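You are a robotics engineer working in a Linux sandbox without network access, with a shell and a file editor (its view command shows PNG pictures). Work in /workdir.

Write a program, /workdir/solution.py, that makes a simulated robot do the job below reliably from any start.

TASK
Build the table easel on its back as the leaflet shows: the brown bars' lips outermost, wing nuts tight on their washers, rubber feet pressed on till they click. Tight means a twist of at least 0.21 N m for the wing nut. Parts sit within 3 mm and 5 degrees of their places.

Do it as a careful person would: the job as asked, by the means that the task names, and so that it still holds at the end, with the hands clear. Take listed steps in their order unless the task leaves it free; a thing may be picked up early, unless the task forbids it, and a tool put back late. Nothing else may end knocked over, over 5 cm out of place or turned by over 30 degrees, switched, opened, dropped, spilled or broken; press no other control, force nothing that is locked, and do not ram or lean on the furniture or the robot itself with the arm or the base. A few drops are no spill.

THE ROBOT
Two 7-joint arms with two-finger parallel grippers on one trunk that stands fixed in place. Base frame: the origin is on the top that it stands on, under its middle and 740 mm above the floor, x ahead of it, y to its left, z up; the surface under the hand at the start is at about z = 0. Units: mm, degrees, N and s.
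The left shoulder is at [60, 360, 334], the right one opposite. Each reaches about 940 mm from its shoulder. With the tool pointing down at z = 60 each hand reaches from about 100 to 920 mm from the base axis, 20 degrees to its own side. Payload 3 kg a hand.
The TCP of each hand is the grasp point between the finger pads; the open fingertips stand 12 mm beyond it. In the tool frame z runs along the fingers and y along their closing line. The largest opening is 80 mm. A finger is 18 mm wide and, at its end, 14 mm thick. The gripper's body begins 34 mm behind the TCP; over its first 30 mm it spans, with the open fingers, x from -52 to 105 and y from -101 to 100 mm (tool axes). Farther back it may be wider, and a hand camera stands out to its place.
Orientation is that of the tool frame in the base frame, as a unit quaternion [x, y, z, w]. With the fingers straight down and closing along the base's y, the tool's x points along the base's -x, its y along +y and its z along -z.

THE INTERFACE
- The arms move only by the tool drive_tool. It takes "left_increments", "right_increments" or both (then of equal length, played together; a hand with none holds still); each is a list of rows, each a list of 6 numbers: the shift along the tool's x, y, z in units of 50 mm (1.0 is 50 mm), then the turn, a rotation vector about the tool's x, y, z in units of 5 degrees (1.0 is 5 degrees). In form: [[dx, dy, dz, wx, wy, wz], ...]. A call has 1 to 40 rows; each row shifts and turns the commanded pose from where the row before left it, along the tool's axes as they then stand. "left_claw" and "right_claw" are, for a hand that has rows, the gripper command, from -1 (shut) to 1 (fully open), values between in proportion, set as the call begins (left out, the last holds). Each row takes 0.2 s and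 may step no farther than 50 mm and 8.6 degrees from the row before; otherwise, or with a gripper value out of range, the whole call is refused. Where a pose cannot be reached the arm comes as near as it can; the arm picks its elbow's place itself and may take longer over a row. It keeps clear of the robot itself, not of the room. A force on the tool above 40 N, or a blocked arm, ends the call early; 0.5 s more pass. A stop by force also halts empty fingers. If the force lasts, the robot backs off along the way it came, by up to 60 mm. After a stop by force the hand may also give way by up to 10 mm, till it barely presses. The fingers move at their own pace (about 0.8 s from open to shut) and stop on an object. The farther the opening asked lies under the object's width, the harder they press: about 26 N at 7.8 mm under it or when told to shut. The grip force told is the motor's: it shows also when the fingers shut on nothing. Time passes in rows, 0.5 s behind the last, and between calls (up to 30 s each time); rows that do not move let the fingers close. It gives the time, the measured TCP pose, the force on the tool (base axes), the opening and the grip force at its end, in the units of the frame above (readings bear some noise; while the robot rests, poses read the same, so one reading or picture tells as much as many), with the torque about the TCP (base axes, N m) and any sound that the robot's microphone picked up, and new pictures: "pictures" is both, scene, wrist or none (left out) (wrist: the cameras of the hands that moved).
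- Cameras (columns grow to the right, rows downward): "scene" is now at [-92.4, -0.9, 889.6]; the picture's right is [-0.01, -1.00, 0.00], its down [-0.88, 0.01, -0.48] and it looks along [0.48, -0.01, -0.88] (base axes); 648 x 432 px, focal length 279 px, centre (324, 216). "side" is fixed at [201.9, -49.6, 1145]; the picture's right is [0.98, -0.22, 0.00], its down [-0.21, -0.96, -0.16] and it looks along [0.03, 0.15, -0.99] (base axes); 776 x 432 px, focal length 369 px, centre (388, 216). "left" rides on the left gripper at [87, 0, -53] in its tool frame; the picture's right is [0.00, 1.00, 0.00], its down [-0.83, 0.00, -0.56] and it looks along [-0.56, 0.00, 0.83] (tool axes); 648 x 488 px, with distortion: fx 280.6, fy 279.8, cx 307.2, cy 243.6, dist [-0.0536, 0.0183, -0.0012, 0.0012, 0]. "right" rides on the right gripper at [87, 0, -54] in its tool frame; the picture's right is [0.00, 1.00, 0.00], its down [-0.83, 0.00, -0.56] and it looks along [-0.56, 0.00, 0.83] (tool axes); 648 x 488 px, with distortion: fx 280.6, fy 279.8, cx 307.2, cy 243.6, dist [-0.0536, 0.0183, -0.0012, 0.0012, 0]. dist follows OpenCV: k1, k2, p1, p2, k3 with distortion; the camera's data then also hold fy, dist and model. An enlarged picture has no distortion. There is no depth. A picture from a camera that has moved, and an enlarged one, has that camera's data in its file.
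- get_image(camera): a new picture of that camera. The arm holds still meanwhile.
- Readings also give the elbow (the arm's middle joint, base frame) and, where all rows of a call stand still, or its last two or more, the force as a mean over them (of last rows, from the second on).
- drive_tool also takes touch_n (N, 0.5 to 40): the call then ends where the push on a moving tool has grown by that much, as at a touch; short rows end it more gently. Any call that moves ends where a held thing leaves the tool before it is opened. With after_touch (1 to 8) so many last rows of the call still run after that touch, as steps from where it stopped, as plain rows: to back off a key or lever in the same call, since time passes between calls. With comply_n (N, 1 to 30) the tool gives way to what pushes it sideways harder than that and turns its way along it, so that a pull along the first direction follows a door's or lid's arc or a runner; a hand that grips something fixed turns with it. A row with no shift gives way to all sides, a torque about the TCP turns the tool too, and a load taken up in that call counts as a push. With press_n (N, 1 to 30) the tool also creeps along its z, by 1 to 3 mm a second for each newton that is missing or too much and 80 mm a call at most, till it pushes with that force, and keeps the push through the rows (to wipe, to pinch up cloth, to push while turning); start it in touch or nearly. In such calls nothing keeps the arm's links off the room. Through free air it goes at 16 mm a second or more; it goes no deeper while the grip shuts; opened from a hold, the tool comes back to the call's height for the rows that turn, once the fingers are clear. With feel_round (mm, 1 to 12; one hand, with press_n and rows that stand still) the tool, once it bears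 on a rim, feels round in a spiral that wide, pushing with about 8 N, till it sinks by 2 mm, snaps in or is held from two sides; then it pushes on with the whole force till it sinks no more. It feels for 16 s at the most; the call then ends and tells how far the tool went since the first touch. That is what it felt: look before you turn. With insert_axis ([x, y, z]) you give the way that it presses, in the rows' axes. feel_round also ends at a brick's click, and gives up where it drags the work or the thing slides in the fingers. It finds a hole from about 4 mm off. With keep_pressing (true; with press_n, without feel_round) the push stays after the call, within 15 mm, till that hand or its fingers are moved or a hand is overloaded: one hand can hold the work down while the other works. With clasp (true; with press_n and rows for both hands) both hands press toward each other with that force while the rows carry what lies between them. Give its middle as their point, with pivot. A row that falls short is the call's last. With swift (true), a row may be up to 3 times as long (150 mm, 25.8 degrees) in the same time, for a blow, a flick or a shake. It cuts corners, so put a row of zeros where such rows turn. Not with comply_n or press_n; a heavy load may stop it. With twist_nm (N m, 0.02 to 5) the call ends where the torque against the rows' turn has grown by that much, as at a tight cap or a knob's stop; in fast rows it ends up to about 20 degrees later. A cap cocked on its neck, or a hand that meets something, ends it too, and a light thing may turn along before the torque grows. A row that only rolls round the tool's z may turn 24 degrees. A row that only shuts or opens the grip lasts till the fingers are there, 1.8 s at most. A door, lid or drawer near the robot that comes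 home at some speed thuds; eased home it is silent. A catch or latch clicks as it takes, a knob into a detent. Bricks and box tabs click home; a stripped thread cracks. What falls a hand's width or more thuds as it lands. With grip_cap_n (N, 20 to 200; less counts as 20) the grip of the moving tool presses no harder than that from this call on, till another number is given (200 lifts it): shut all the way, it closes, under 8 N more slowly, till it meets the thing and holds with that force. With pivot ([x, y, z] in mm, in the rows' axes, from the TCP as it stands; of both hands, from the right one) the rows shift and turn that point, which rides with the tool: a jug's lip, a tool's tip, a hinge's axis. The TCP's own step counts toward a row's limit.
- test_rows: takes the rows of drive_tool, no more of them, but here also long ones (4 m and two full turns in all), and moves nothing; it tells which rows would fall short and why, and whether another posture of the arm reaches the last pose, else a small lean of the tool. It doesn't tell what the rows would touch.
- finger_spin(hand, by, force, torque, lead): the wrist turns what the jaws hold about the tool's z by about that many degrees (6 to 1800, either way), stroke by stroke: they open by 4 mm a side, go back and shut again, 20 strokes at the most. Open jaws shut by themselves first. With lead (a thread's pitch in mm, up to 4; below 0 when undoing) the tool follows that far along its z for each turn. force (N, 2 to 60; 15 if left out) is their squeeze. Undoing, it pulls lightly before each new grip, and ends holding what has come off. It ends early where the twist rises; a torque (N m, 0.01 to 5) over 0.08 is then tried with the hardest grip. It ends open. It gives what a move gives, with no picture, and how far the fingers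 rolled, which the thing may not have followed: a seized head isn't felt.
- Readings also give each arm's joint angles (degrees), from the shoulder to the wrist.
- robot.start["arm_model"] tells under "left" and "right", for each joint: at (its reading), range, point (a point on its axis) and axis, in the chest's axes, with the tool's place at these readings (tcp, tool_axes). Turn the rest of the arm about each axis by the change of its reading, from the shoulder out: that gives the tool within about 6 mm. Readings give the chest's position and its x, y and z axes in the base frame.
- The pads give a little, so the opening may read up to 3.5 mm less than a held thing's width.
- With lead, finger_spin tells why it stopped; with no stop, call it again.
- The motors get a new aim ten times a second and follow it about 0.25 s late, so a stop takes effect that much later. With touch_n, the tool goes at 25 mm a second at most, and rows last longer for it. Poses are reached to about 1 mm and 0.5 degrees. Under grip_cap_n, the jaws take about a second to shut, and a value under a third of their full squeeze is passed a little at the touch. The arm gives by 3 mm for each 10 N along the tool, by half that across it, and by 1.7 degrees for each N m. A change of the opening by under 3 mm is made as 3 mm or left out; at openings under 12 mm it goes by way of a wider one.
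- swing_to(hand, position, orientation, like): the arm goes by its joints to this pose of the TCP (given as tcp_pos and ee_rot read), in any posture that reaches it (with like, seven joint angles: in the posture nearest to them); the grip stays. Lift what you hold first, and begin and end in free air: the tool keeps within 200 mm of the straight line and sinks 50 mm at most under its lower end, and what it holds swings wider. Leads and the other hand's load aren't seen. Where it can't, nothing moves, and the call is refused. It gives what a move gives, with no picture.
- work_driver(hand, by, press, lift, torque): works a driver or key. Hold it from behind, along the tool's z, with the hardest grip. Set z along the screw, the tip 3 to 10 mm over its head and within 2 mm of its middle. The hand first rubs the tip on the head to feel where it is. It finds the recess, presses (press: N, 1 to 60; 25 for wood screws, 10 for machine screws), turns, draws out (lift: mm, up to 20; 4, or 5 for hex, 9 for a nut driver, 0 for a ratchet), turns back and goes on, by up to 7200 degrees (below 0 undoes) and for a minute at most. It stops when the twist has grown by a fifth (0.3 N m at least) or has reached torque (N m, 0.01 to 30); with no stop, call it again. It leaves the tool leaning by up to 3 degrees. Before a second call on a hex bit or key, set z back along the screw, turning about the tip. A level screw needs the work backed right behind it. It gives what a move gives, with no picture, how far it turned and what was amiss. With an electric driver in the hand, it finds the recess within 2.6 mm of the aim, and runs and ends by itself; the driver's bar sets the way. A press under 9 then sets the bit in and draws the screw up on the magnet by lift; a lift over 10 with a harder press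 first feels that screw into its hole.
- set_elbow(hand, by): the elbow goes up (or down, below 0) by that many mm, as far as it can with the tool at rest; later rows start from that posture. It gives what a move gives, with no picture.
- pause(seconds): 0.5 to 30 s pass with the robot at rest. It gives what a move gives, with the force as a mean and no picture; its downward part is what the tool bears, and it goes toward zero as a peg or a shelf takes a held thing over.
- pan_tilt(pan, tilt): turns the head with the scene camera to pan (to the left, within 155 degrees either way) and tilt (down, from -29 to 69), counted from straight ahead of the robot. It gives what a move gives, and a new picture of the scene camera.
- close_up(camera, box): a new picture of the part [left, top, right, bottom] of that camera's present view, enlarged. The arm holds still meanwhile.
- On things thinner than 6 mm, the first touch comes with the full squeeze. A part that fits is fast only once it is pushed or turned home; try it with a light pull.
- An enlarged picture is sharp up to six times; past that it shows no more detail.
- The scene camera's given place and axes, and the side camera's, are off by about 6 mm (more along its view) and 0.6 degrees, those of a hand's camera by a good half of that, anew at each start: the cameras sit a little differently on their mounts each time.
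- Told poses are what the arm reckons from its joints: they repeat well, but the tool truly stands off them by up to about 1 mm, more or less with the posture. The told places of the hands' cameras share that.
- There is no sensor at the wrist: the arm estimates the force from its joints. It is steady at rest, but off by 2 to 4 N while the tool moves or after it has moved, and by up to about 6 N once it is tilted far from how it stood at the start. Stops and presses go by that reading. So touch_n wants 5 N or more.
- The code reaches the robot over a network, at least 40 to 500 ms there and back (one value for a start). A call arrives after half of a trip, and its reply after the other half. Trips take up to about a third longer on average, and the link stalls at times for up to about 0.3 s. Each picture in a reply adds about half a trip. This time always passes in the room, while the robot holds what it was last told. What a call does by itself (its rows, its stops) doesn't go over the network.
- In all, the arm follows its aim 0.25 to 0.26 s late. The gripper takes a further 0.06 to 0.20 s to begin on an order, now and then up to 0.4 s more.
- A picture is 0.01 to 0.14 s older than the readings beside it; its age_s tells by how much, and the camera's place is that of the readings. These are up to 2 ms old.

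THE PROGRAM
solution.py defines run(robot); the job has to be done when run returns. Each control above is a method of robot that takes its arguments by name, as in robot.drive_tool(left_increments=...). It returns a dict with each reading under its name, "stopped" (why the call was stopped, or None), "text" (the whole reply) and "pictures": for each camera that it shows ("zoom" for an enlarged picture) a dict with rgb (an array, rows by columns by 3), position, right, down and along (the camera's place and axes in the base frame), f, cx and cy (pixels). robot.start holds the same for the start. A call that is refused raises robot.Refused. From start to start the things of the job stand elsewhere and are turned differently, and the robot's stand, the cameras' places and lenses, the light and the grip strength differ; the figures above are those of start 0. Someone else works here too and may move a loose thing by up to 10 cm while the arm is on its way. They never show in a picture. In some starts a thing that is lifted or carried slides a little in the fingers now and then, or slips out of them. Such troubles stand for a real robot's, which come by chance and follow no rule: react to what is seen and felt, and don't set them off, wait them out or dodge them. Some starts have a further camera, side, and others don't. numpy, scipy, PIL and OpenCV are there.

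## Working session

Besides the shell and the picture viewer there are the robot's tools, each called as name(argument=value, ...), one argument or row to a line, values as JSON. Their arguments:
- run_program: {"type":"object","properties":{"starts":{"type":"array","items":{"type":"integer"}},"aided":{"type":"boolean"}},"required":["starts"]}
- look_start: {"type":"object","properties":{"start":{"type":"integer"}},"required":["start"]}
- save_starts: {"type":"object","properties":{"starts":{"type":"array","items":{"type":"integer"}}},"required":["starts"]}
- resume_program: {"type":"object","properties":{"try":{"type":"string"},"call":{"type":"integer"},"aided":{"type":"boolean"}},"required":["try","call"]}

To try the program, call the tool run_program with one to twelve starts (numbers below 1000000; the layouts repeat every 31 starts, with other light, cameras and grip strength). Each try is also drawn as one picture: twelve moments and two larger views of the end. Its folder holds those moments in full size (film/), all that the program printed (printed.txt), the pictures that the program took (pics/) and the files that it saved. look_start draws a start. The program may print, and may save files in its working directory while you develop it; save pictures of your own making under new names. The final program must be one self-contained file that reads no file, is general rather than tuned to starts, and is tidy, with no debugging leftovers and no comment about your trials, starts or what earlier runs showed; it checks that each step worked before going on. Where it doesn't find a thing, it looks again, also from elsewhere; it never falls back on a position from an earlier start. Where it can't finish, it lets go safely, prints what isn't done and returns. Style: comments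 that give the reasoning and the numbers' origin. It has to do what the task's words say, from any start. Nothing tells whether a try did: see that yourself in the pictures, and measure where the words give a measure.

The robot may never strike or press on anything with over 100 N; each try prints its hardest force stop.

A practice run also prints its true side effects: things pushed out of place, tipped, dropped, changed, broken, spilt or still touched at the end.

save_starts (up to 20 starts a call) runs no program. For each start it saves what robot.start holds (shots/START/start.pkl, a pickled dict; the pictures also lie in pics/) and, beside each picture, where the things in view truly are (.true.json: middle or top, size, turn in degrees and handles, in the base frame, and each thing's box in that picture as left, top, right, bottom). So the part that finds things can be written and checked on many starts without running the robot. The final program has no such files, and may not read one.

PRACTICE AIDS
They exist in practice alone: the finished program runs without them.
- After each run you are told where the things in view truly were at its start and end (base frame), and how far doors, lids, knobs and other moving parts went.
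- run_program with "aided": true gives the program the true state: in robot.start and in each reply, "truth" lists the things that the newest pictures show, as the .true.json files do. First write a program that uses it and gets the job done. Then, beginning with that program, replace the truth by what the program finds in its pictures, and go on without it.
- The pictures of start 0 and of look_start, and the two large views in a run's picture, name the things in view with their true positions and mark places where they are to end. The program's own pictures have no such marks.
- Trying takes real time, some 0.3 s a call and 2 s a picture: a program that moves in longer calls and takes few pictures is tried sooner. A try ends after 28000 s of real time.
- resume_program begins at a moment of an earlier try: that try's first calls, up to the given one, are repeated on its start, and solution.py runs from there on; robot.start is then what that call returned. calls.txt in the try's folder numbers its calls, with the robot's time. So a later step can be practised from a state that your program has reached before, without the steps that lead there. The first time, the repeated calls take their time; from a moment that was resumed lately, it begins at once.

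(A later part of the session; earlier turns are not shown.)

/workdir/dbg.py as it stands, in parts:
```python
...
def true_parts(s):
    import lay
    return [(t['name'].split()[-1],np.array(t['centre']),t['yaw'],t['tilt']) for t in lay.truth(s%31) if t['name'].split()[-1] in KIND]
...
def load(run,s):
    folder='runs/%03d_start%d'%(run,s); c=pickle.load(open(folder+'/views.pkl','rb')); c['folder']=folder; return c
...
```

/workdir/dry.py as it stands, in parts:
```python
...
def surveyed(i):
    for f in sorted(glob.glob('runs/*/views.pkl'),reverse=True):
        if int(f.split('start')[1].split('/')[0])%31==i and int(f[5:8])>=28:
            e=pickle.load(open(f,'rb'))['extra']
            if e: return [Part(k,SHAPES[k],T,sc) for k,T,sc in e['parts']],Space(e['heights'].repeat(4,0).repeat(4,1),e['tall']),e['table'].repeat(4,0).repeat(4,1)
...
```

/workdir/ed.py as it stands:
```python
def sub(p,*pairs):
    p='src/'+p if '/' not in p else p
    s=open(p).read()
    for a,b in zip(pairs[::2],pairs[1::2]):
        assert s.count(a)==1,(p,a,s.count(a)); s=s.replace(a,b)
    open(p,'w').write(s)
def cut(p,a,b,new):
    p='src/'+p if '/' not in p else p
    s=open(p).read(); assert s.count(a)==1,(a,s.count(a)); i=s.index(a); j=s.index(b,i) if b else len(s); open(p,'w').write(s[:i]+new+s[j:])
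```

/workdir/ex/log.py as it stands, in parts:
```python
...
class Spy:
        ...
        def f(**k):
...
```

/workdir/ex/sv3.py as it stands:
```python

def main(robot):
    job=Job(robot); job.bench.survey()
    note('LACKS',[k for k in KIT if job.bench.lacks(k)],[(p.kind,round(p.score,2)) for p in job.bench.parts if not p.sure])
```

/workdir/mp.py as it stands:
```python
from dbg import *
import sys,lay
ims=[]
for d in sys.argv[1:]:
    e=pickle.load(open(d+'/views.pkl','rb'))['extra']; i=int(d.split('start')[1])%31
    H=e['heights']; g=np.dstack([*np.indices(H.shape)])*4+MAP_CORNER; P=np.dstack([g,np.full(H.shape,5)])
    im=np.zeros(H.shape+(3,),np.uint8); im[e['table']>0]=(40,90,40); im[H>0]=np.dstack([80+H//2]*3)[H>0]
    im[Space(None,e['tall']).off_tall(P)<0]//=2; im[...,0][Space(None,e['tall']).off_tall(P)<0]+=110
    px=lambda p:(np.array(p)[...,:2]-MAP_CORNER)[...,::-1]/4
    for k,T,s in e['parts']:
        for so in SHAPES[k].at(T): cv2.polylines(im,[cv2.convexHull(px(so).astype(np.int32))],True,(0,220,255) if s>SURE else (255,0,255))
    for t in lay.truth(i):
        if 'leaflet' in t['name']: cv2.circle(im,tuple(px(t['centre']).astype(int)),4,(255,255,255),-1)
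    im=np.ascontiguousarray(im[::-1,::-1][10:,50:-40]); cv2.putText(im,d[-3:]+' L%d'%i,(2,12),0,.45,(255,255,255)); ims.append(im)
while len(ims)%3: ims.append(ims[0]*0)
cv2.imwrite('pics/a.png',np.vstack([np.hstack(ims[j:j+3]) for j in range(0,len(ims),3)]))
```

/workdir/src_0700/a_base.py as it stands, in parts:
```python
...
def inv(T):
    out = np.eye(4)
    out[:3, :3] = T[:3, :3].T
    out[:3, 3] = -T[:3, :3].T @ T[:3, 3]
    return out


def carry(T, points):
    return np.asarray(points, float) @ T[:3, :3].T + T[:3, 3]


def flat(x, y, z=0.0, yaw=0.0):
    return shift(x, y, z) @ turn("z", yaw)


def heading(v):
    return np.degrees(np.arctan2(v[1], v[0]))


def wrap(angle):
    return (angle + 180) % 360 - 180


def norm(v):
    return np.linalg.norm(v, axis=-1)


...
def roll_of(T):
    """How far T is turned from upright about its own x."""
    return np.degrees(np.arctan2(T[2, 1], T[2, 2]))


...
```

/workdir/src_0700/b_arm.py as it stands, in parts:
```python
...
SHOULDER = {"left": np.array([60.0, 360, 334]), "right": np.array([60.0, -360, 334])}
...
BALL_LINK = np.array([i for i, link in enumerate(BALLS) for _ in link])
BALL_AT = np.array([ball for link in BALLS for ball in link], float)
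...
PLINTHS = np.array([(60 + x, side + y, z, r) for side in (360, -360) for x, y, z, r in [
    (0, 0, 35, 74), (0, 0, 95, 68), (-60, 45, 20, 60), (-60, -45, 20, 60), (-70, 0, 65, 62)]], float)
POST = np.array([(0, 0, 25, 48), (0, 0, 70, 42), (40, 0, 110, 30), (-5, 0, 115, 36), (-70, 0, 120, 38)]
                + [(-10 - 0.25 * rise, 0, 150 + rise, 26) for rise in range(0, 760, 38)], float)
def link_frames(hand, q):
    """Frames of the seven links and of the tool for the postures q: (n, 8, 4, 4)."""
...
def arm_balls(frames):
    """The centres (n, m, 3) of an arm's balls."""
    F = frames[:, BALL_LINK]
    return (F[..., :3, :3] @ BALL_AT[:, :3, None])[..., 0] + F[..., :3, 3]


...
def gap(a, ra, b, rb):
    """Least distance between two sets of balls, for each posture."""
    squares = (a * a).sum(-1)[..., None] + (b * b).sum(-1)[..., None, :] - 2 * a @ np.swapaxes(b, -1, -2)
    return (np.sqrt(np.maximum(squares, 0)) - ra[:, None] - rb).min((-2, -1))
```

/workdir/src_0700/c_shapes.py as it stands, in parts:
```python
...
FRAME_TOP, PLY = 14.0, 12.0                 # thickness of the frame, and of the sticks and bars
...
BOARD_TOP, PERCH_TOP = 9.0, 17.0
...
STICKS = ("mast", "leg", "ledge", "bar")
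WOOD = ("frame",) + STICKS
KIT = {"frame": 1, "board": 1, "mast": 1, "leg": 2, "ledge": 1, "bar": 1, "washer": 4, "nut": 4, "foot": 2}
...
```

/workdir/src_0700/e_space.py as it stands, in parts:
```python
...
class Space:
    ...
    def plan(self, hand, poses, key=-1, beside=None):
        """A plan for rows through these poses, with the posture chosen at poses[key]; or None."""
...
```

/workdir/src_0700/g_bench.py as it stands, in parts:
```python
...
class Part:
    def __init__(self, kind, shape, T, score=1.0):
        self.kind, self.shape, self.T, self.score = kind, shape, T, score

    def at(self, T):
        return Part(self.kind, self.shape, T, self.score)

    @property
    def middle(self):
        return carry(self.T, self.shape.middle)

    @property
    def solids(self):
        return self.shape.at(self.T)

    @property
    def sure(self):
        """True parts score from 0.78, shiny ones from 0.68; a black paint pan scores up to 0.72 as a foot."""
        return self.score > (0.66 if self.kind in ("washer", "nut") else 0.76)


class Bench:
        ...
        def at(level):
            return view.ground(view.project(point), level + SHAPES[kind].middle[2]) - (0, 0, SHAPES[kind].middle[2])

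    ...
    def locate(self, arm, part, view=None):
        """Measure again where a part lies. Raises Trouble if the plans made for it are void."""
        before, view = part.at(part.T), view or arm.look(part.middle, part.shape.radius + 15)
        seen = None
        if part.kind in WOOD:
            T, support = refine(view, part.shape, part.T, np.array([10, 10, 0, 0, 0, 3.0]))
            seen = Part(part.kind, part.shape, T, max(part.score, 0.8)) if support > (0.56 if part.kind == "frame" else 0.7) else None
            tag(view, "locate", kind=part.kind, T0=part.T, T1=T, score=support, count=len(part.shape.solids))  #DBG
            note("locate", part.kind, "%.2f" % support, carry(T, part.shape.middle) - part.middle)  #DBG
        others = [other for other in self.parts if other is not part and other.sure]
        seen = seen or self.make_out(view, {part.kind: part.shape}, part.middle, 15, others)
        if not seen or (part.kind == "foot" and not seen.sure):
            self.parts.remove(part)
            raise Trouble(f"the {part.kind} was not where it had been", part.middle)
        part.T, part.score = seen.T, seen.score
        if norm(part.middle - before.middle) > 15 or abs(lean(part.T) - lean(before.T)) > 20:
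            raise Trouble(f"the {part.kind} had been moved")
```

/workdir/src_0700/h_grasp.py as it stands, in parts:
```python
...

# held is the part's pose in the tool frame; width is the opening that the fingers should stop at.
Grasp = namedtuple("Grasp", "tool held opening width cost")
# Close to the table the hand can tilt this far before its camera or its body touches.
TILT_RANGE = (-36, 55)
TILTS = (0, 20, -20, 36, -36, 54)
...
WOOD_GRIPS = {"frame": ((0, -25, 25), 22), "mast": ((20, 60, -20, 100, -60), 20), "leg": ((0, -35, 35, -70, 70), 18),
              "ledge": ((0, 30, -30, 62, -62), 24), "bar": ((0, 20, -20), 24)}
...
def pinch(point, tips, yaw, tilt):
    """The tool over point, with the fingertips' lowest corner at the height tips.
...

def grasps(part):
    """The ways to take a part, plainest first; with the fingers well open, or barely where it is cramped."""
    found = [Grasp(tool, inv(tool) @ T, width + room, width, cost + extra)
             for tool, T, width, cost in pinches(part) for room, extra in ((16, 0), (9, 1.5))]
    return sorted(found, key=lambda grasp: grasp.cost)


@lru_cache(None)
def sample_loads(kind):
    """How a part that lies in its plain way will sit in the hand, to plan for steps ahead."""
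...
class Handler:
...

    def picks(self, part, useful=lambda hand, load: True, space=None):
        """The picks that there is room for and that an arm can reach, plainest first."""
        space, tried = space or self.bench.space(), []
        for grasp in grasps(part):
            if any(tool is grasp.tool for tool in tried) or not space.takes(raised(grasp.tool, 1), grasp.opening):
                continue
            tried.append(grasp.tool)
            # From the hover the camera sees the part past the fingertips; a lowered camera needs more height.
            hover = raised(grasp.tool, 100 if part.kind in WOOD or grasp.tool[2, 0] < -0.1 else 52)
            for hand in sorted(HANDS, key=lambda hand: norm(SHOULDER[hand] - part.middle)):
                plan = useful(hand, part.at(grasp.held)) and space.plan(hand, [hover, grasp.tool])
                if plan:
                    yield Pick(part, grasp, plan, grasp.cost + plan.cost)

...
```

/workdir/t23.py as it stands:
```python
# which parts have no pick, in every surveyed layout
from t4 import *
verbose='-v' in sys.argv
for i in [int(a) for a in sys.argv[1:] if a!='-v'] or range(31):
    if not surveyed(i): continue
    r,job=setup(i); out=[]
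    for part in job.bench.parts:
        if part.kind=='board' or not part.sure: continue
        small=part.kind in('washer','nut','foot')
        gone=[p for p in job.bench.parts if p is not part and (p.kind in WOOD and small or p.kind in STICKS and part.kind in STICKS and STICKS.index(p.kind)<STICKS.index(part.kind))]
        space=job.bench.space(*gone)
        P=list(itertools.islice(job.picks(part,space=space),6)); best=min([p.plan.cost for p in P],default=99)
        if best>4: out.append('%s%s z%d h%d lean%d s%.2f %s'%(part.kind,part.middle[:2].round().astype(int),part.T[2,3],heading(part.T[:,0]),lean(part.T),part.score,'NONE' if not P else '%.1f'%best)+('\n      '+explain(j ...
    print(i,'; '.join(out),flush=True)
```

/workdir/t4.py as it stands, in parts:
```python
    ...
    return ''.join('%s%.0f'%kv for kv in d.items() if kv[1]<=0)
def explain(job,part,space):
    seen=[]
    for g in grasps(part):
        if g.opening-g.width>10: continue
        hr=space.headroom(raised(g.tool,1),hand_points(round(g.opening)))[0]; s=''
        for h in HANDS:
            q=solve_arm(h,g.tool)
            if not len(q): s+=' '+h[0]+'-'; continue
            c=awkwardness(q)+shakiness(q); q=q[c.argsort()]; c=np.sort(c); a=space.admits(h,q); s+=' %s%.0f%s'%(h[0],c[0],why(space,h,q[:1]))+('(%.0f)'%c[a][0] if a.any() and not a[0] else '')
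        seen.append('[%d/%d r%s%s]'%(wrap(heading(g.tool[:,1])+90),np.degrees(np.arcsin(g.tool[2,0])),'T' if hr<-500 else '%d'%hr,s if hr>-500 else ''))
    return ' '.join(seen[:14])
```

```bash
cd /workdir; grep -h LACKS runs/03[23]_*/log.txt | cut -d' ' -f3- | sort | uniq -c; cat > t24.py <<'E'
from dry import *
for i in range(31):
    S=surveyed(i); tr=true_parts(i); out=[]
    for k,c,yaw,tilt in tr:
        P=[p for p in S[0] if p.kind==k]
        d=min([norm(p.middle[:2]-c[:2]) for p in P],default=999)
        if d>5: out.append('%s%s off %.0f'%(k,c[:2],d))
    print(i,{k:n for k in KIT if (n:=sum(p.kind==k and p.sure for p in S[0]))!=KIT[k]},[(p.kind,p.middle[:2].round()) for p in S[0] if not p.sure],out) if out or any(sum(p.kind==k and p.sure for p in S[0])!=KIT[k] for k in KIT) else 0
E
python t24.py; sed -i 's/s>SURE/Part(k,None,T,s).sure/' mp.py; timeout 500 python t23.py
```

```text
      1 LACKS ['nut'] [('nut', 0.63)]
      1 LACKS ['nut'] [('nut', 0.66)]
     17 LACKS [] []
3 {} [('foot', array([302., 659.])), ('washer', array([ 234., -154.]))] ['leg[269. 361.] off 5', 'mast[217. 564.] off 5', 'bar[242.  28.] off 5', 'nut[375.  10.] off 5', 'nut[  87. -133.] off 6', 'foot[426.  86.] off 5']
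6 {'nut': 3} [('nut', array([ 244., -187.]))] []
9 {'nut': 3} [('nut', array([ 339., -146.]))] []
10 {'nut': 3} [('foot', array([309., 559.]))] ['nut[ 339. -248.] off 163']
13 {'nut': 3} [('foot', array([307., 260.]))] ['nut[ 345. -568.] off 141']
17 {'nut': 3} [('foot', array([308.,  61.]))] ['nut[ 342. -763.] off 154']
18 {'nut': 3} [] ['nut[ 330. -671.] off 226']
19 {} [('foot', array([306., 609.]))] ['washer[ 174. -117.] off 11']
NOYAW 25 {'name': 'light switch rocker', 'centre': [736.0, -636.0, 403.0], 'handles': [[737.0, -636.0, 383.0]], 'moves': 'turns', 'axis': [0.0, -1.0, 0.0], 'pivot': [737.0, -636.0, 403.0], 'now': 7.0, 'shut_open': [-7.0, 7.0]}
NOYAW 25 {'name': 'second light switch rocker', 'centre': [736.0, -663.0, 403.0], 'handles': [[737.0, -663.0, 383.0]], 'moves': 'turns', 'axis': [0.0, -1.0, 0.0], 'pivot': [737.0, -663.0, 403.0], 'now': 7.0, 'shut_open': [-7.0, 7.0]}
NOYAW 25 {'name': 'light switch rocker', 'centre': [736.0, -636.0, 403.0], 'handles': [[737.0, -636.0, 383.0]], 'moves': 'turns', 'axis': [0.0, -1.0, 0.0], 'pivot': [737.0, -636.0, 403.0], 'now': 7.0, 'shut_open': [-7.0, 7.0], 'box': [516, 11, 531, 25]}
NOYAW 25 {'name': 'second light switch rocker', 'centre': [736.0, -663.0, 403.0], 'handles': [[737.0, -663.0, 383.0]], 'moves': 'turns', 'axis': [0.0, -1.0, 0.0], 'pivot': [737.0, -663.0, 403.0], 'now': 7.0, 'shut_open': [-7.0, 7.0], 'box': [523, 11, 541, 31]}
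NOYAW 25 {'name': 'light switch rocker', 'centre': [736.0, -636.0, 403.0], 'handles': [[737.0, -636.0, 383.0]], 'moves': 'turns', 'axis': [0.0, -1.0, 0.0], 'pivot': [737.0, -636.0, 403.0], 'now': 7.0, 'shut_open': [-7.0, 7.0]}
NOYAW 25 {'name': 'second light switch rocker', 'centre': [736.0, -663.0, 403.0], 'handles': [[737.0, -663.0, 383.0]], 'moves': 'turns', 'axis': [0.0, -1.0, 0.0], 'pivot': [737.0, -663.0, 403.0], 'now': 7.0, 'shut_open': [-7.0, 7.0]}
NOYAW 25 {'name': 'light switch rocker', 'centre': [736.0, -636.0, 403.0], 'handles': [[737.0, -636.0, 383.0]], 'moves': 'turns', 'axis': [0.0, -1.0, 0.0], 'pivot': [737.0, -636.0, 403.0], 'now': 7.0, 'shut_open': [-7.0, 7.0]}
NOYAW 25 {'name': 'second light switch rocker', 'centre': [736.0, -663.0, 403.0], 'handles': [[737.0, -663.0, 383.0]], 'moves': 'turns', 'axis': [0.0, -1.0, 0.0], 'pivot': [737.0, -663.0, 403.0], 'now': 7.0, 'shut_open': [-7.0, 7.0]}
0 
1 ledge[ 207 -437] z0 h176 lean0 s0.86 NONE; washer[ 243 -545] z17 h-90 lean0 s0.69 6.6; nut[ 393 -354] z0 h120 lean0 s0.84 NONE; washer[ 243 -493] z17 h-90 lean0 s0.69 4.4; nut[ 536 -541] z0 h163 lean0 s0.84 NONE
2 
3 
4 washer[ 158 -600] z17 h-78 lean0 s0.73 6.8; washer[ 168 -651] z17 h-78 lean0 s0.72 4.2
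5 nut[ 46 -73] z0 h127 lean0 s0.89 6.0
6 nut[299 -71] z0 h-106 lean0 s0.66 NONE
7 nut[ 377 -183] z8 h71 lean114 s0.85 NONE; nut[ 163 -204] z0 h-26 lean0 s0.87 NONE
8 foot[ 665 -190] z0 h0 lean0 s0.96 NONE
9 
10 nut[ 166 -398] z0 h-39 lean0 s0.88 NONE
11 
12 nut[258 -98] z0 h-151 lean0 s0.77 NONE; bar[ 616 -296] z0 h-15 lean0 s0.96 NONE
13 washer[ 273 -516] z15 h-94 lean0 s0.73 6.1
14 ledge[  51 -182] z0 h91 lean0 s0.86 NONE
15 nut[  30 -239] z0 h38 lean0 s0.86 NONE
16 nut[ 375 -201] z8 h115 lean114 s0.87 NONE; bar[ 594 -186] z0 h-28 lean0 s0.87 NONE
17 
18 
19 washer[ 167 -125] z-1 h0 lean0 s0.69 NONE; foot[263 -78] z0 h0 lean0 s0.97 NONE; nut[ 632 -175] z0 h132 lean0 s0.86 NONE; nut[ 192 -375] z0 h115 lean0 s0.85 NONE
20 nut[ 152 -231] z0 h112 lean0 s0.88 NONE
21 washer[ 270 -554] z17 h-87 lean0 s0.67 5.6
22 bar[ 600 -380] z0 h7 lean0 s0.95 NONE
23 nut[411  31] z0 h95 lean0 s0.82 NONE; nut[ 381 -209] z0 h47 lean0 s0.72 NONE
24 nut[ 176 -268] z0 h170 lean0 s0.91 NONE; nut[ 277 -253] z9 h-105 lean0 s0.69 NONE
25 leg[469 297] z0 h16 lean0 s0.79 NONE; nut[ 332 -108] z0 h98 lean0 s0.82 NONE
26 washer[ 233 -581] z17 h-87 lean0 s0.76 5.5; foot[  82 -627] z0 h0 lean0 s0.94 6.6
27 
28 bar[412   9] z0 h-79 lean0 s0.91 NONE; nut[ 111 -217] z0 h107 lean0 s0.86 NONE; nut[ 370 -179] z5 h-10 lean47 s0.72 NONE
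29 nut[ 410 -419] z0 h115 lean0 s0.85 NONE; nut[ 409 -597] z0 h95 lean0 s0.82 NONE
30 nut[ 152 -243] z0 h-36 lean0 s0.88 NONE; nut[424 -65] z0 h83 lean0 s0.85 NONE
```

```bash
cd /workdir && python - <<'E'
from ed import *
sub('h_grasp.py',
'''# held is the part's pose in the tool frame; width is the opening that the fingers should stop at.
Grasp = namedtuple("Grasp", "tool held opening width cost")''',
'''# held is the part's pose in the tool frame; width is the opening that the fingers should stop at.
# Only a firm grasp places the part in the fingers well enough to fit it.
Grasp = namedtuple("Grasp", "tool held opening width cost firm")''',
'''    if part.kind in WOOD:
        spots, width = WOOD_GRIPS[part.kind]
        for (rank, x), yaw, tilt in itertools.product(enumerate(spots), (0, 180), TILTS):''',
'''    if part.kind in WOOD:
        spots, width = WOOD_GRIPS[part.kind]
        for (rank, x), yaw, tilt in itertools.product(enumerate(spots), () if part.rolled else (0, 180), TILTS):''')
cut('h_grasp.py','def grasps(part):','@lru_cache(None)\ndef sample_loads','''def makeshifts(part):
    """As pinches, for a part in a cramped place or on its side: holds that will do to bring it out into the open."""
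    T, shape = part.T, part.shape
    if part.kind in STICKS:
        holds = [(shape.middle + (share * (shape.radius - 12), 0, 0), yaw, 2, 2 * abs(share))
                 for share in np.linspace(-1, 1, 9) for yaw in (0, 180)]
        holds += [((0, 8, 0), yaw, PLY + 2, 1) for yaw in (90, 270) if part.kind == "bar" and not part.rolled]     # by its lip's ends
    elif part.kind in ("nut", "foot"):
        # From any side; a part that stands may also be taken high up, with the fingertips over the board's edge.
        holds = [(shape.middle, yaw, lift, (yaw % 90 > 0) + lift / 10)
                 for yaw in range(0, 360, 15) for lift in (1, BOARD_TOP + 2)[:1 + (abs(T[2, 2]) > 0.95)]]
    else:
        holds = []
    for point, yaw, lift, cost in holds:
        way = flat(*carry(T, point)[:2], 0, heading(T[:, 0 if abs(T[2, 0]) < 0.5 else 1]) + yaw)
        slab = carry(inv(way) @ T, shape.cloud)
        slab = slab[abs(slab[:, 0]) < 9.5]              # what comes between the pads
        tips = slab[:, 2].min() + lift
        across = slab[slab[:, 2] > tips + 2, 1]
        if len(across) and np.ptp(across) > (8 if lift < 3 else 16):
            for tilt in TILTS:
                tool = pinch(carry(way, (0, (across.min() + across.max()) / 2, 0)), tips, heading(way[:, 0]), tilt)
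                yield tool, T, round(np.ptp(across)), cost + abs(tilt) / 25


def grasps(part, firm=True):
    """The ways to take a part, plainest first; with the fingers well open, or barely where it is cramped."""
    found = [Grasp(tool, inv(tool) @ T, width + room, width, cost + extra, firm)
             for tool, T, width, cost in (pinches if firm else makeshifts)(part) for room, extra in ((16, 0), (9, 1.5))]
    return sorted(found, key=lambda grasp: grasp.cost)


''')
sub('h_grasp.py','''    def picks(self, part, useful=lambda hand, load: True, space=None):''','''    def picks(self, part, useful=lambda hand, load: True, space=None, firm=True):''',
'''        for grasp in grasps(part):
            if any(tool''','''        for grasp in grasps(part, firm):
            if any(tool''')
sub('g_bench.py','''    @property
    def sure(self):''','''    @property
    def rolled(self):
        """Whether this is a stick that does not lie on its broad side."""
        return self.kind in STICKS and abs(roll_of(self.T)) > 25

    @property
    def sure(self):''')
sub('./t23.py','''        P=list(itertools.islice(job.picks(part,space=space),6)); best=min([p.plan.cost for p in P],default=99)
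''','''        P=list(itertools.islice(job.picks(part,space=space),6)); best=min([p.plan.cost for p in P],default=99)
        if best>6.5:
            t=time.time(); M=list(itertools.islice(job.picks(part,space=space,firm=False),3))
            if M: out.append('%s:m%d/%.0f(%.0fs)'%(part.kind,len(M),M[0].cost,time.time()-t)); continue
''')
sub('./t4.py','def explain(job,part,space):','def explain(job,part,space,firm=False):','for g in grasps(part):','for g in grasps(part,firm):',"return ' '.join(seen[:14])","return ' '.join([x for x in seen if ' rT' not in x and ' r-' not in x[:13]][:12])+' || %d T, %d low of %d'%(sum(' rT' in x for x in seen),sum(' r-' in x[:13] for x in seen),len(seen))")
E
timeout 560 python t23.py -v 2>&1 | grep -v NOYAW | grep -v '^[0-9]* $'
```

```text
1 ledge[ 207 -437] z0 h176 lean0 s0.86 NONE
      [-3/0 r2 l- r5pl-2] [-3/0 r2 l- r7pl-18] [176/20 r0 l- r5pl-17] [-3/20 r2 l- r-] [-3/-20 r0 l- r5ok] [-3/20 r0 l- r14self-17pl-4] [-3/-20 r2 l- r4ok] [-3/-20 r2 l- r4pl-17] [176/36 r0 l- r1ok] [-3/-36 r0 l- r1ok] || 0 T, 98 low of 108
; washer[ 243 -545] z17 h-90 lean0 s0.69 6.6; nut:m3/3(0s); washer[ 243 -493] z17 h-90 lean0 s0.69 4.4; nut:m3/1(0s)
4 washer[ 158 -600] z17 h-78 lean0 s0.73 6.8; washer[ 168 -651] z17 h-78 lean0 s0.72 4.2
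5 nut[ 46 -73] z0 h127 lean0 s0.89 6.0
6 nut:m3/1(0s)
7 nut:m3/1(0s); nut:m3/4(0s)
8 foot[ 665 -190] z0 h0 lean0 s0.96 NONE
       || 288 T, 0 low of 288

10 nut[ 166 -398] z0 h-39 lean0 s0.88 NONE
      [-39/-36 r2 l- r7self-45pl-17] [140/54 r0 l- r0self-3pl-12] [-24/-36 r2 l- r7self-44pl-16] [-9/-36 r2 l- r7self-45pl-16] [-54/-36 r2 l- r8self-47pl-17] [125/54 r0 l- r1self-4pl-12] [155/54 r0 l- r0self-3pl-11] [170/54 r0 l- r0self-3pl-12] [5/-36 r3 l4pl-17other-8 r8self-56pl-17] [-174/54 r0 l- r1self-6pl-9] [-159/54 r0 l2pl-10other-6low-14 r1self-7pl-10] || 0 T, 217 low of 228

12 nut:m3/5(0s); bar[ 616 -296] z0 h-15 lean0 s0.96 NONE
       || 120 T, 0 low of 120

13 washer[ 273 -516] z15 h-94 lean0 s0.73 6.1
14 ledge[  51 -182] z0 h91 lean0 s0.86 NONE
      [91/0 r2 l0post-4 r3post-4] [-88/0 r2 l0pl-7 r3pl-7] [91/0 r2 l0post-18 r3post-18] [-88/0 r2 l0post-16 r3ok] [91/-20 r2 l1pl-12other-23 r5pl-12post-31] [91/20 r2 l0pl-10other-23 r11self-18] [-88/20 r2 l1post-40 r3self-6(3)] [-88/-20 r2 l0pl-32other-23 r12self-17pl-32] [91/0 r2 l0post-27 r3post-27] [-88/0 r2 l0post-32 r3post-0] [91/-20 r0 l1pl-32other-43 r4self-2pl-32post-10] [91/20 r2 l0post-3other-10 r8self-4post-3] || 0 T, 90 low of 108

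15 nut[  30 -239] z0 h38 lean0 s0.86 NONE
      [-51/0 r2 l0pl-70other-30 r10self-21pl-70] [128/-20 r2 l1pl-51post-22other-32 r4pl-51] [-51/20 r2 l1pl-57post-22other-30 r4self-31pl-57] [128/0 r8 l0pl-56other-63 r11self-10pl-56] [-81/0 r2 l0pl-89other-30 r11self-30pl-89] [-66/0 r2 l0pl-86other-30 r11self-29pl-86] [-51/0 r12 l0pl-72other-37 r11self-29pl-72] [-36/0 r2 l0pl-75other-30 r10self-13pl-75] [128/-36 r2 l2pl-43post-58 r5self-40pl-43] [-51/36 r2 l2pl-43post-58other-20 r5self-40pl-43] [68/-20 r2 l0pl-31other-28 r4pl-31] [83/-20 r2 l0pl-31other-33 r4pl-31post-11] || 0 T, 157 low of 228

16 nut:m3/1(0s); bar:m2/4(0s)
19 washer[ 167 -125] z-1 h0 lean0 s0.69 NONE
       || 0 T, 0 low of 0
; foot:m3/2(0s); nut:m2/6(0s); nut:m3/3(0s)
20 nut:m3/2(0s)
21 washer[ 270 -554] z17 h-87 lean0 s0.67 5.6
22 bar:m1/1(0s)
23 nut:m3/0(0s); nut:m3/1(0s)
24 nut:m3/4(0s); nut:m3/7(0s)
25 leg:m3/2(0s); nut:m3/0(0s)
26 washer[ 233 -581] z17 h-87 lean0 s0.76 5.5; foot:m3/6(0s)
28 bar:m3/1(0s); nut:m2/5(0s); nut:m3/1(0s)
29 nut:m3/0(0s); nut:m3/0(0s)
30 nut:m3/3(0s); nut:m3/0(0s)
```

```bash
cd /workdir && python mp.py runs/032_start156 runs/032_start163 runs/031_start134 runs/032_start167 runs/032_start169 runs/031_start139 2>&1 | grep -v NOYAW; ls t1[6-9].py t2[0-2].py; cat t22.py | head -40
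```

```text
t16.py
t17.py
t18.py
t19.py
t20.py
t21.py
t22.py
from dbg import *
import collections
R=pickle.load(open('probes.pkl','rb')); r=BALL_AT[:,3]
def gaps(h,q,qo):
    b=arm_balls(link_frames(h,q))[0]; o=arm_balls(link_frames(OTHER[h],qo))[0]; g={}
    for name,A in (('hand',BALL_LINK==7),('wrist',(BALL_LINK==5)|(BALL_LINK==6)),('fore',(BALL_LINK==4)|(BALL_LINK==3))):
        for n2,P,rp in (('plinth',FIXED[:10,:3],FIXED[:10,3]),('mast',FIXED[10:,:3],FIXED[10:,3]),('root',b[BALL_LINK<2],r[BALL_LINK<2]),('ohand',o[BALL_LINK==7],r[BALL_LINK==7]),('oarm',o[BALL_LINK<7],r[BALL_LINK<7])):
            g[name+'-'+n2]=gap(b[A][None],r[A],P,rp)[0]
    return g
F=collections.defaultdict(list); OK=collections.defaultdict(list)
for h,Q,qo,row,why,valid in R:
    if valid and 'meet' in why:
        g=gaps(h,Q[-1],qo); g={k:v for k,v in g.items() if ('-o' in k)==('other' in why)}; k=min(g,key=g.get); F[k].append(g[k])
    for k,v in gaps(h,Q[-2],qo).items(): OK[k].append(v)
for k in sorted(F): print('%-13s fail n=%3d'%(k,len(F[k])),np.percentile(F[k],[5,50,75,90,97,100]).round(),' ok min',np.percentile(OK[k],[0,1,3]).round())
print()
for h,Q,qo,row,why,valid in R:
    if valid and 'body' in why:
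        g=gaps(h,Q[-1],qo); g={k:v for k,v in g.items() if '-o' not in k}; k=min(g,key=g.get)
        if k in('fore-root','wrist-root') and g[k]>15 and np.random.rand()<.4:
            b=arm_balls(link_frames(h,Q[-1]))[0]; D=norm(b[:,None]-b)-r-r[:,None]
            print(k,int(g[k]),Q[-1].round().astype(int),{(i,j):int(D[np.ix_(BALL_LINK==i,BALL_LINK==j)].min()) for i in range(8) for j in range(i+3,8) if D[np.ix_(BALL_LINK==i,BALL_LINK==j)].min()<65},int(g['hand-plinth']))
```

View /workdir/pics/a.png

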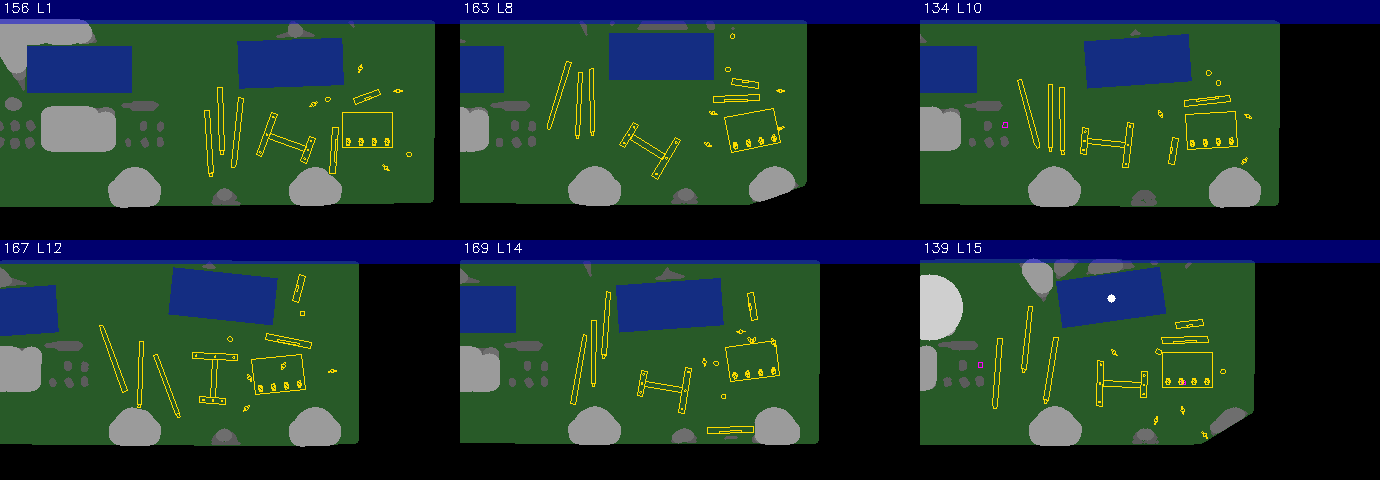

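```bash
cd /workdir && cat > t25.py <<'E'
# guard: what distance measure separates passes from fails for the hand near a plinth?
from dbg import *
R=pickle.load(open('probes.pkl','rb')); r=BALL_AT[:,3]
rows=[]
for h,Q,qo,row,why,valid in R:
    if not(valid and 'body' in why): continue
    out=[]
    for q in (Q[-2],Q[-1]):
        F=link_frames(h,q); b=arm_balls(F)[0]; H=BALL_LINK==7; W=(BALL_LINK>3)&~H
        out.append((gap(b[H][None],r[H],PLINTHS[:,:3],PLINTHS[:,3])[0],gap(b[H][None],r[H],b[BALL_LINK<2],r[BALL_LINK<2])[0],gap(b[W][None],r[W],b[BALL_LINK<2],r[BALL_LINK<2])[0],gap(b[H][None],r[H],POST[:,:3],POST[:,3])[0],F[0,7]))
    if out[1][2]>35 and out[1][3]>35: rows.append((h,out[0][4],out[1][4],out[0][0],out[1][0],out[1][1]))
print(len(rows),np.percentile([x[4] for x in rows],[0,5,25,50,75,95,100]).round(),np.percentile([x[3]-x[4] for x in rows],[5,50,95]).round())
T=np.array([(a+b)/2 for h,a,b,*_ in rows]); S=np.array([SHOULDER[x[0]]*(1,1,0) for x in rows])
def seg(p0,p1,n=21): return np.linspace(p0,p1,n)
def model(v,kind):
    # hand capsule along y at (x,z), half length l ; base capsule vertical z0..z1 at x0
    x,z,l,z0,z1,x0,Rr=v[:7]
    P=seg((x,-l,z),(x,l,z))@T[:,:3,:3].transpose(0,2,1)+T[:,None,:3,3]-S[:,None]
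    def d(P): return np.hypot(np.hypot(P[...,0]-x0,P[...,1]),P[...,2]-np.clip(P[...,2],z0,z1)).min(1)
    D=d(P)-Rr
    if kind>0:
        for k in range(kind):
            c=v[7+4*k:11+4*k]; P=c[None,:3]*[[1,1,1],[1,-1,1]]@T[:,:3,:3].transpose(0,2,1)+T[:,None,:3,3]-S[:,None]
            D=np.minimum(D,d(P)-c[3])
    return D
for kind,ex in((0,[]),(1,[88,0,-63,110]),(2,[88,0,-63,110,0,20,0,90])):
    s=least_squares(lambda v:model(v,kind),[0,-65,80,0,333,0,120]+ex,loss='soft_l1',f_scale=2); print(s.x.round(),np.percentile(model(s.x,kind),[0,5,25,50,75,95,100]).round(1))
E
python t25.py
```

```text
167 [  9.  20.  28.  33.  56. 171. 266.] [4. 7. 8.]
[-49. -98.  -0.   0. 333.  25. 202.] [-65.9 -34.4 -10.2   0.5  16.4  49.6 192.7]
[-69. -87.   0.   0. 333.  14. 210.  87.  12. -68. 107.] [-72.8 -46.   -7.4   0.3   5.6  40.4 177.3]
[-68. -88.   0.   0. 333.  14. 211.  93.  13. -70. 102.   4.  15.   5.  96.] [-72.5 -45.8  -7.2   0.4   5.8  40.6 176.8]
```

```bash
cd /workdir && sed -i 's/if out\[1\]\[2\]>35 and out\[1\]\[3\]>35:/if out[1][2]>30 and out[1][3]>30 and out[1][0]<48:/' t25.py && cat >> t25.py <<'E'
for x,t,s in list(zip(rows,T,S))[::4]:
    p=t[:3,3]-s; print(x[0][0],'r %.0f be %.0f z %.0f'%(norm(p[:2]),heading(p),p[2]),'yaw-rel %.0f tilt %.0f'%(wrap(heading(t[:,1])+90-heading(p)),np.degrees(np.arcsin(t[2,0]))),'gap %.0f root %.0f'%(x[4],x[5]))
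E
python t25.py
```

```text
126 [ 9. 19. 26. 30. 33. 44. 47.] [6. 7. 8.]
[  -1. -105.    3. 2140.   97.    6.  195.] [-38.7 -17.2  -5.7   0.1   5.7  14.3  18.6]
[ -1. -53.  82.  79. 322.   4. 120. 110.  20. -52.  88.] [-12.5  -6.4  -3.2  -0.    3.1   9.3  19.5]
[ -1. -53.  83.  75. 328.   4. 119. 109.  20. -52.  88.   0.  20.   0.  90.] [-12.4  -6.4  -3.2  -0.1   3.3   9.5  20.1]
l r 166 be 20 z 29 yaw-rel -65 tilt -36 gap 28 root 67
r r 154 be 41 z 35 yaw-rel 114 tilt 54 gap 26 root 70
r r 115 be -22 z 21 yaw-rel 126 tilt 54 gap 13 root 35
l r 212 be -43 z 23 yaw-rel -179 tilt 0 gap 32 root 62
l r 139 be -15 z 41 yaw-rel -121 tilt 54 gap 26 root 54
r r 120 be 20 z 40 yaw-rel -161 tilt 54 gap 38 root 35
r r 166 be 78 z 38 yaw-rel -63 tilt -36 gap 33 root 65
l r 206 be -36 z 26 yaw-rel -86 tilt -0 gap 32 root 50
l r 139 be -57 z 68 yaw-rel -125 tilt 54 gap 32 root 54
r r 151 be -36 z 57 yaw-rel 112 tilt 54 gap 22 root 52
l r 221 be -54 z 35 yaw-rel 68 tilt 36 gap 34 root 55
r r 116 be 25 z 40 yaw-rel -179 tilt 54 gap 35 root 32
r r 219 be 60 z 25 yaw-rel -109 tilt -36 gap 33 root 59
l r 209 be 67 z 58 yaw-rel 73 tilt 54 gap 26 root 45
r r 209 be -38 z 36 yaw-rel 60 tilt 54 gap 12 root 45
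r r 165 be -56 z 69 yaw-rel -108 tilt 54 gap 27 root 51
r r 180 be -28 z 45 yaw-rel 122 tilt 0 gap 25 root 37
r r 144 be -24 z 38 yaw-rel 178 tilt 36 gap 26 root 27
r r 139 be -8 z 33 yaw-rel 120 tilt 54 gap 23 root 55
r r 198 be -9 z 39 yaw-rel -104 tilt 0 gap 26 root 41
l r 141 be 48 z 38 yaw-rel 169 tilt 36 gap 25 root 26
l r 109 be 29 z 41 yaw-rel -169 tilt 54 gap 28 root 24
r r 120 be 44 z 56 yaw-rel 156 tilt 54 gap 45 root 34
r r 109 be -53 z 15 yaw-rel -161 tilt 54 gap 19 root 31
l r 200 be 6 z 23 yaw-rel 89 tilt -0 gap 25 root 44
l r 188 be -15 z 62 yaw-rel 100 tilt 54 gap 35 root 61
r r 196 be 14 z 25 yaw-rel -115 tilt 0 gap 33 root 51
r r 129 be 15 z 55 yaw-rel 135 tilt 54 gap 40 root 44
r r 118 be 17 z 21 yaw-rel -157 tilt 54 gap 30 root 38
l r 124 be 47 z 55 yaw-rel -122 tilt 54 gap 18 root 39
r r 154 be -28 z 32 yaw-rel 111 tilt 54 gap 19 root 68
r r 153 be 50 z 50 yaw-rel -151 tilt 36 gap 44 root 40
```

```bash
cd /workdir && python - <<'E' 2>&1 | grep -v NOYAW
from dry import *
print([int(surveyed(i)[1].tall[0][0,3]+15) for i in range(31)])
import json
for i in range(31):
    for f in glob.glob('shots/%d/pics/*.true.json'%i):
        d=json.load(open(f)); d=d if isinstance(d,list) else d.get('things',d)
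        for t in d:
            if 'switch' in t['name'] or 'socket' in t['name']: print(i,t['name'],t['centre'],t.get('size'))
for i in (8,12):
    S=surveyed(i); print(i,[f.round(2) for f in S[1].tall[2:3]])
E
```

```text
[724, 728, 728, 724, 728, 724, 676, 728, 728, 728, 728, 732, 728, 728, 728, 732, 724, 732, 728, 752, 728, 732, 728, 728, 724, 728, 728, 732, 728, 732, 728]
25 light switch rocker [736.0, -636.0, 403.0] None
25 second light switch rocker [736.0, -663.0, 403.0] None
25 light switch rocker [736.0, -636.0, 403.0] None
25 second light switch rocker [736.0, -663.0, 403.0] None
25 light switch rocker [736.0, -636.0, 403.0] None
25 second light switch rocker [736.0, -663.0, 403.0] None
25 light switch rocker [736.0, -636.0, 403.0] None
25 second light switch rocker [736.0, -663.0, 403.0] None
8 [array([[   0.  ,   -1.  ,   -0.  , -118.  ],
       [  -0.  ,    1.  ,    0.  , -302.  ],
       [  -0.  ,   -0.  ,   -1.  ,    0.  ],
       [  -0.  ,   -0.  ,   -1.  ,    0.  ],
       [  -0.9 ,   -0.  ,    0.44,  436.33],
       [  -0.9 ,   -0.  ,    0.44,  436.33],
       [   0.97,    0.  ,    0.23, -660.59],
       [   0.97,    0.  ,    0.23, -660.59]])]
12 [array([[   0.1 ,    0.99,   -0.  , -276.71],
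       [  -0.1 ,   -0.99,   -0.  , -143.29],
       [  -0.89,    0.09,    0.44,  432.43],
       [  -0.89,    0.09,    0.44,  432.43],
       [  -0.  ,   -0.  ,   -1.  ,    0.  ],
       [  -0.  ,   -0.  ,   -1.  ,    0.  ],
       [   0.97,   -0.1 ,    0.23, -656.37],
       [   0.97,   -0.1 ,    0.23, -656.37]])]
```

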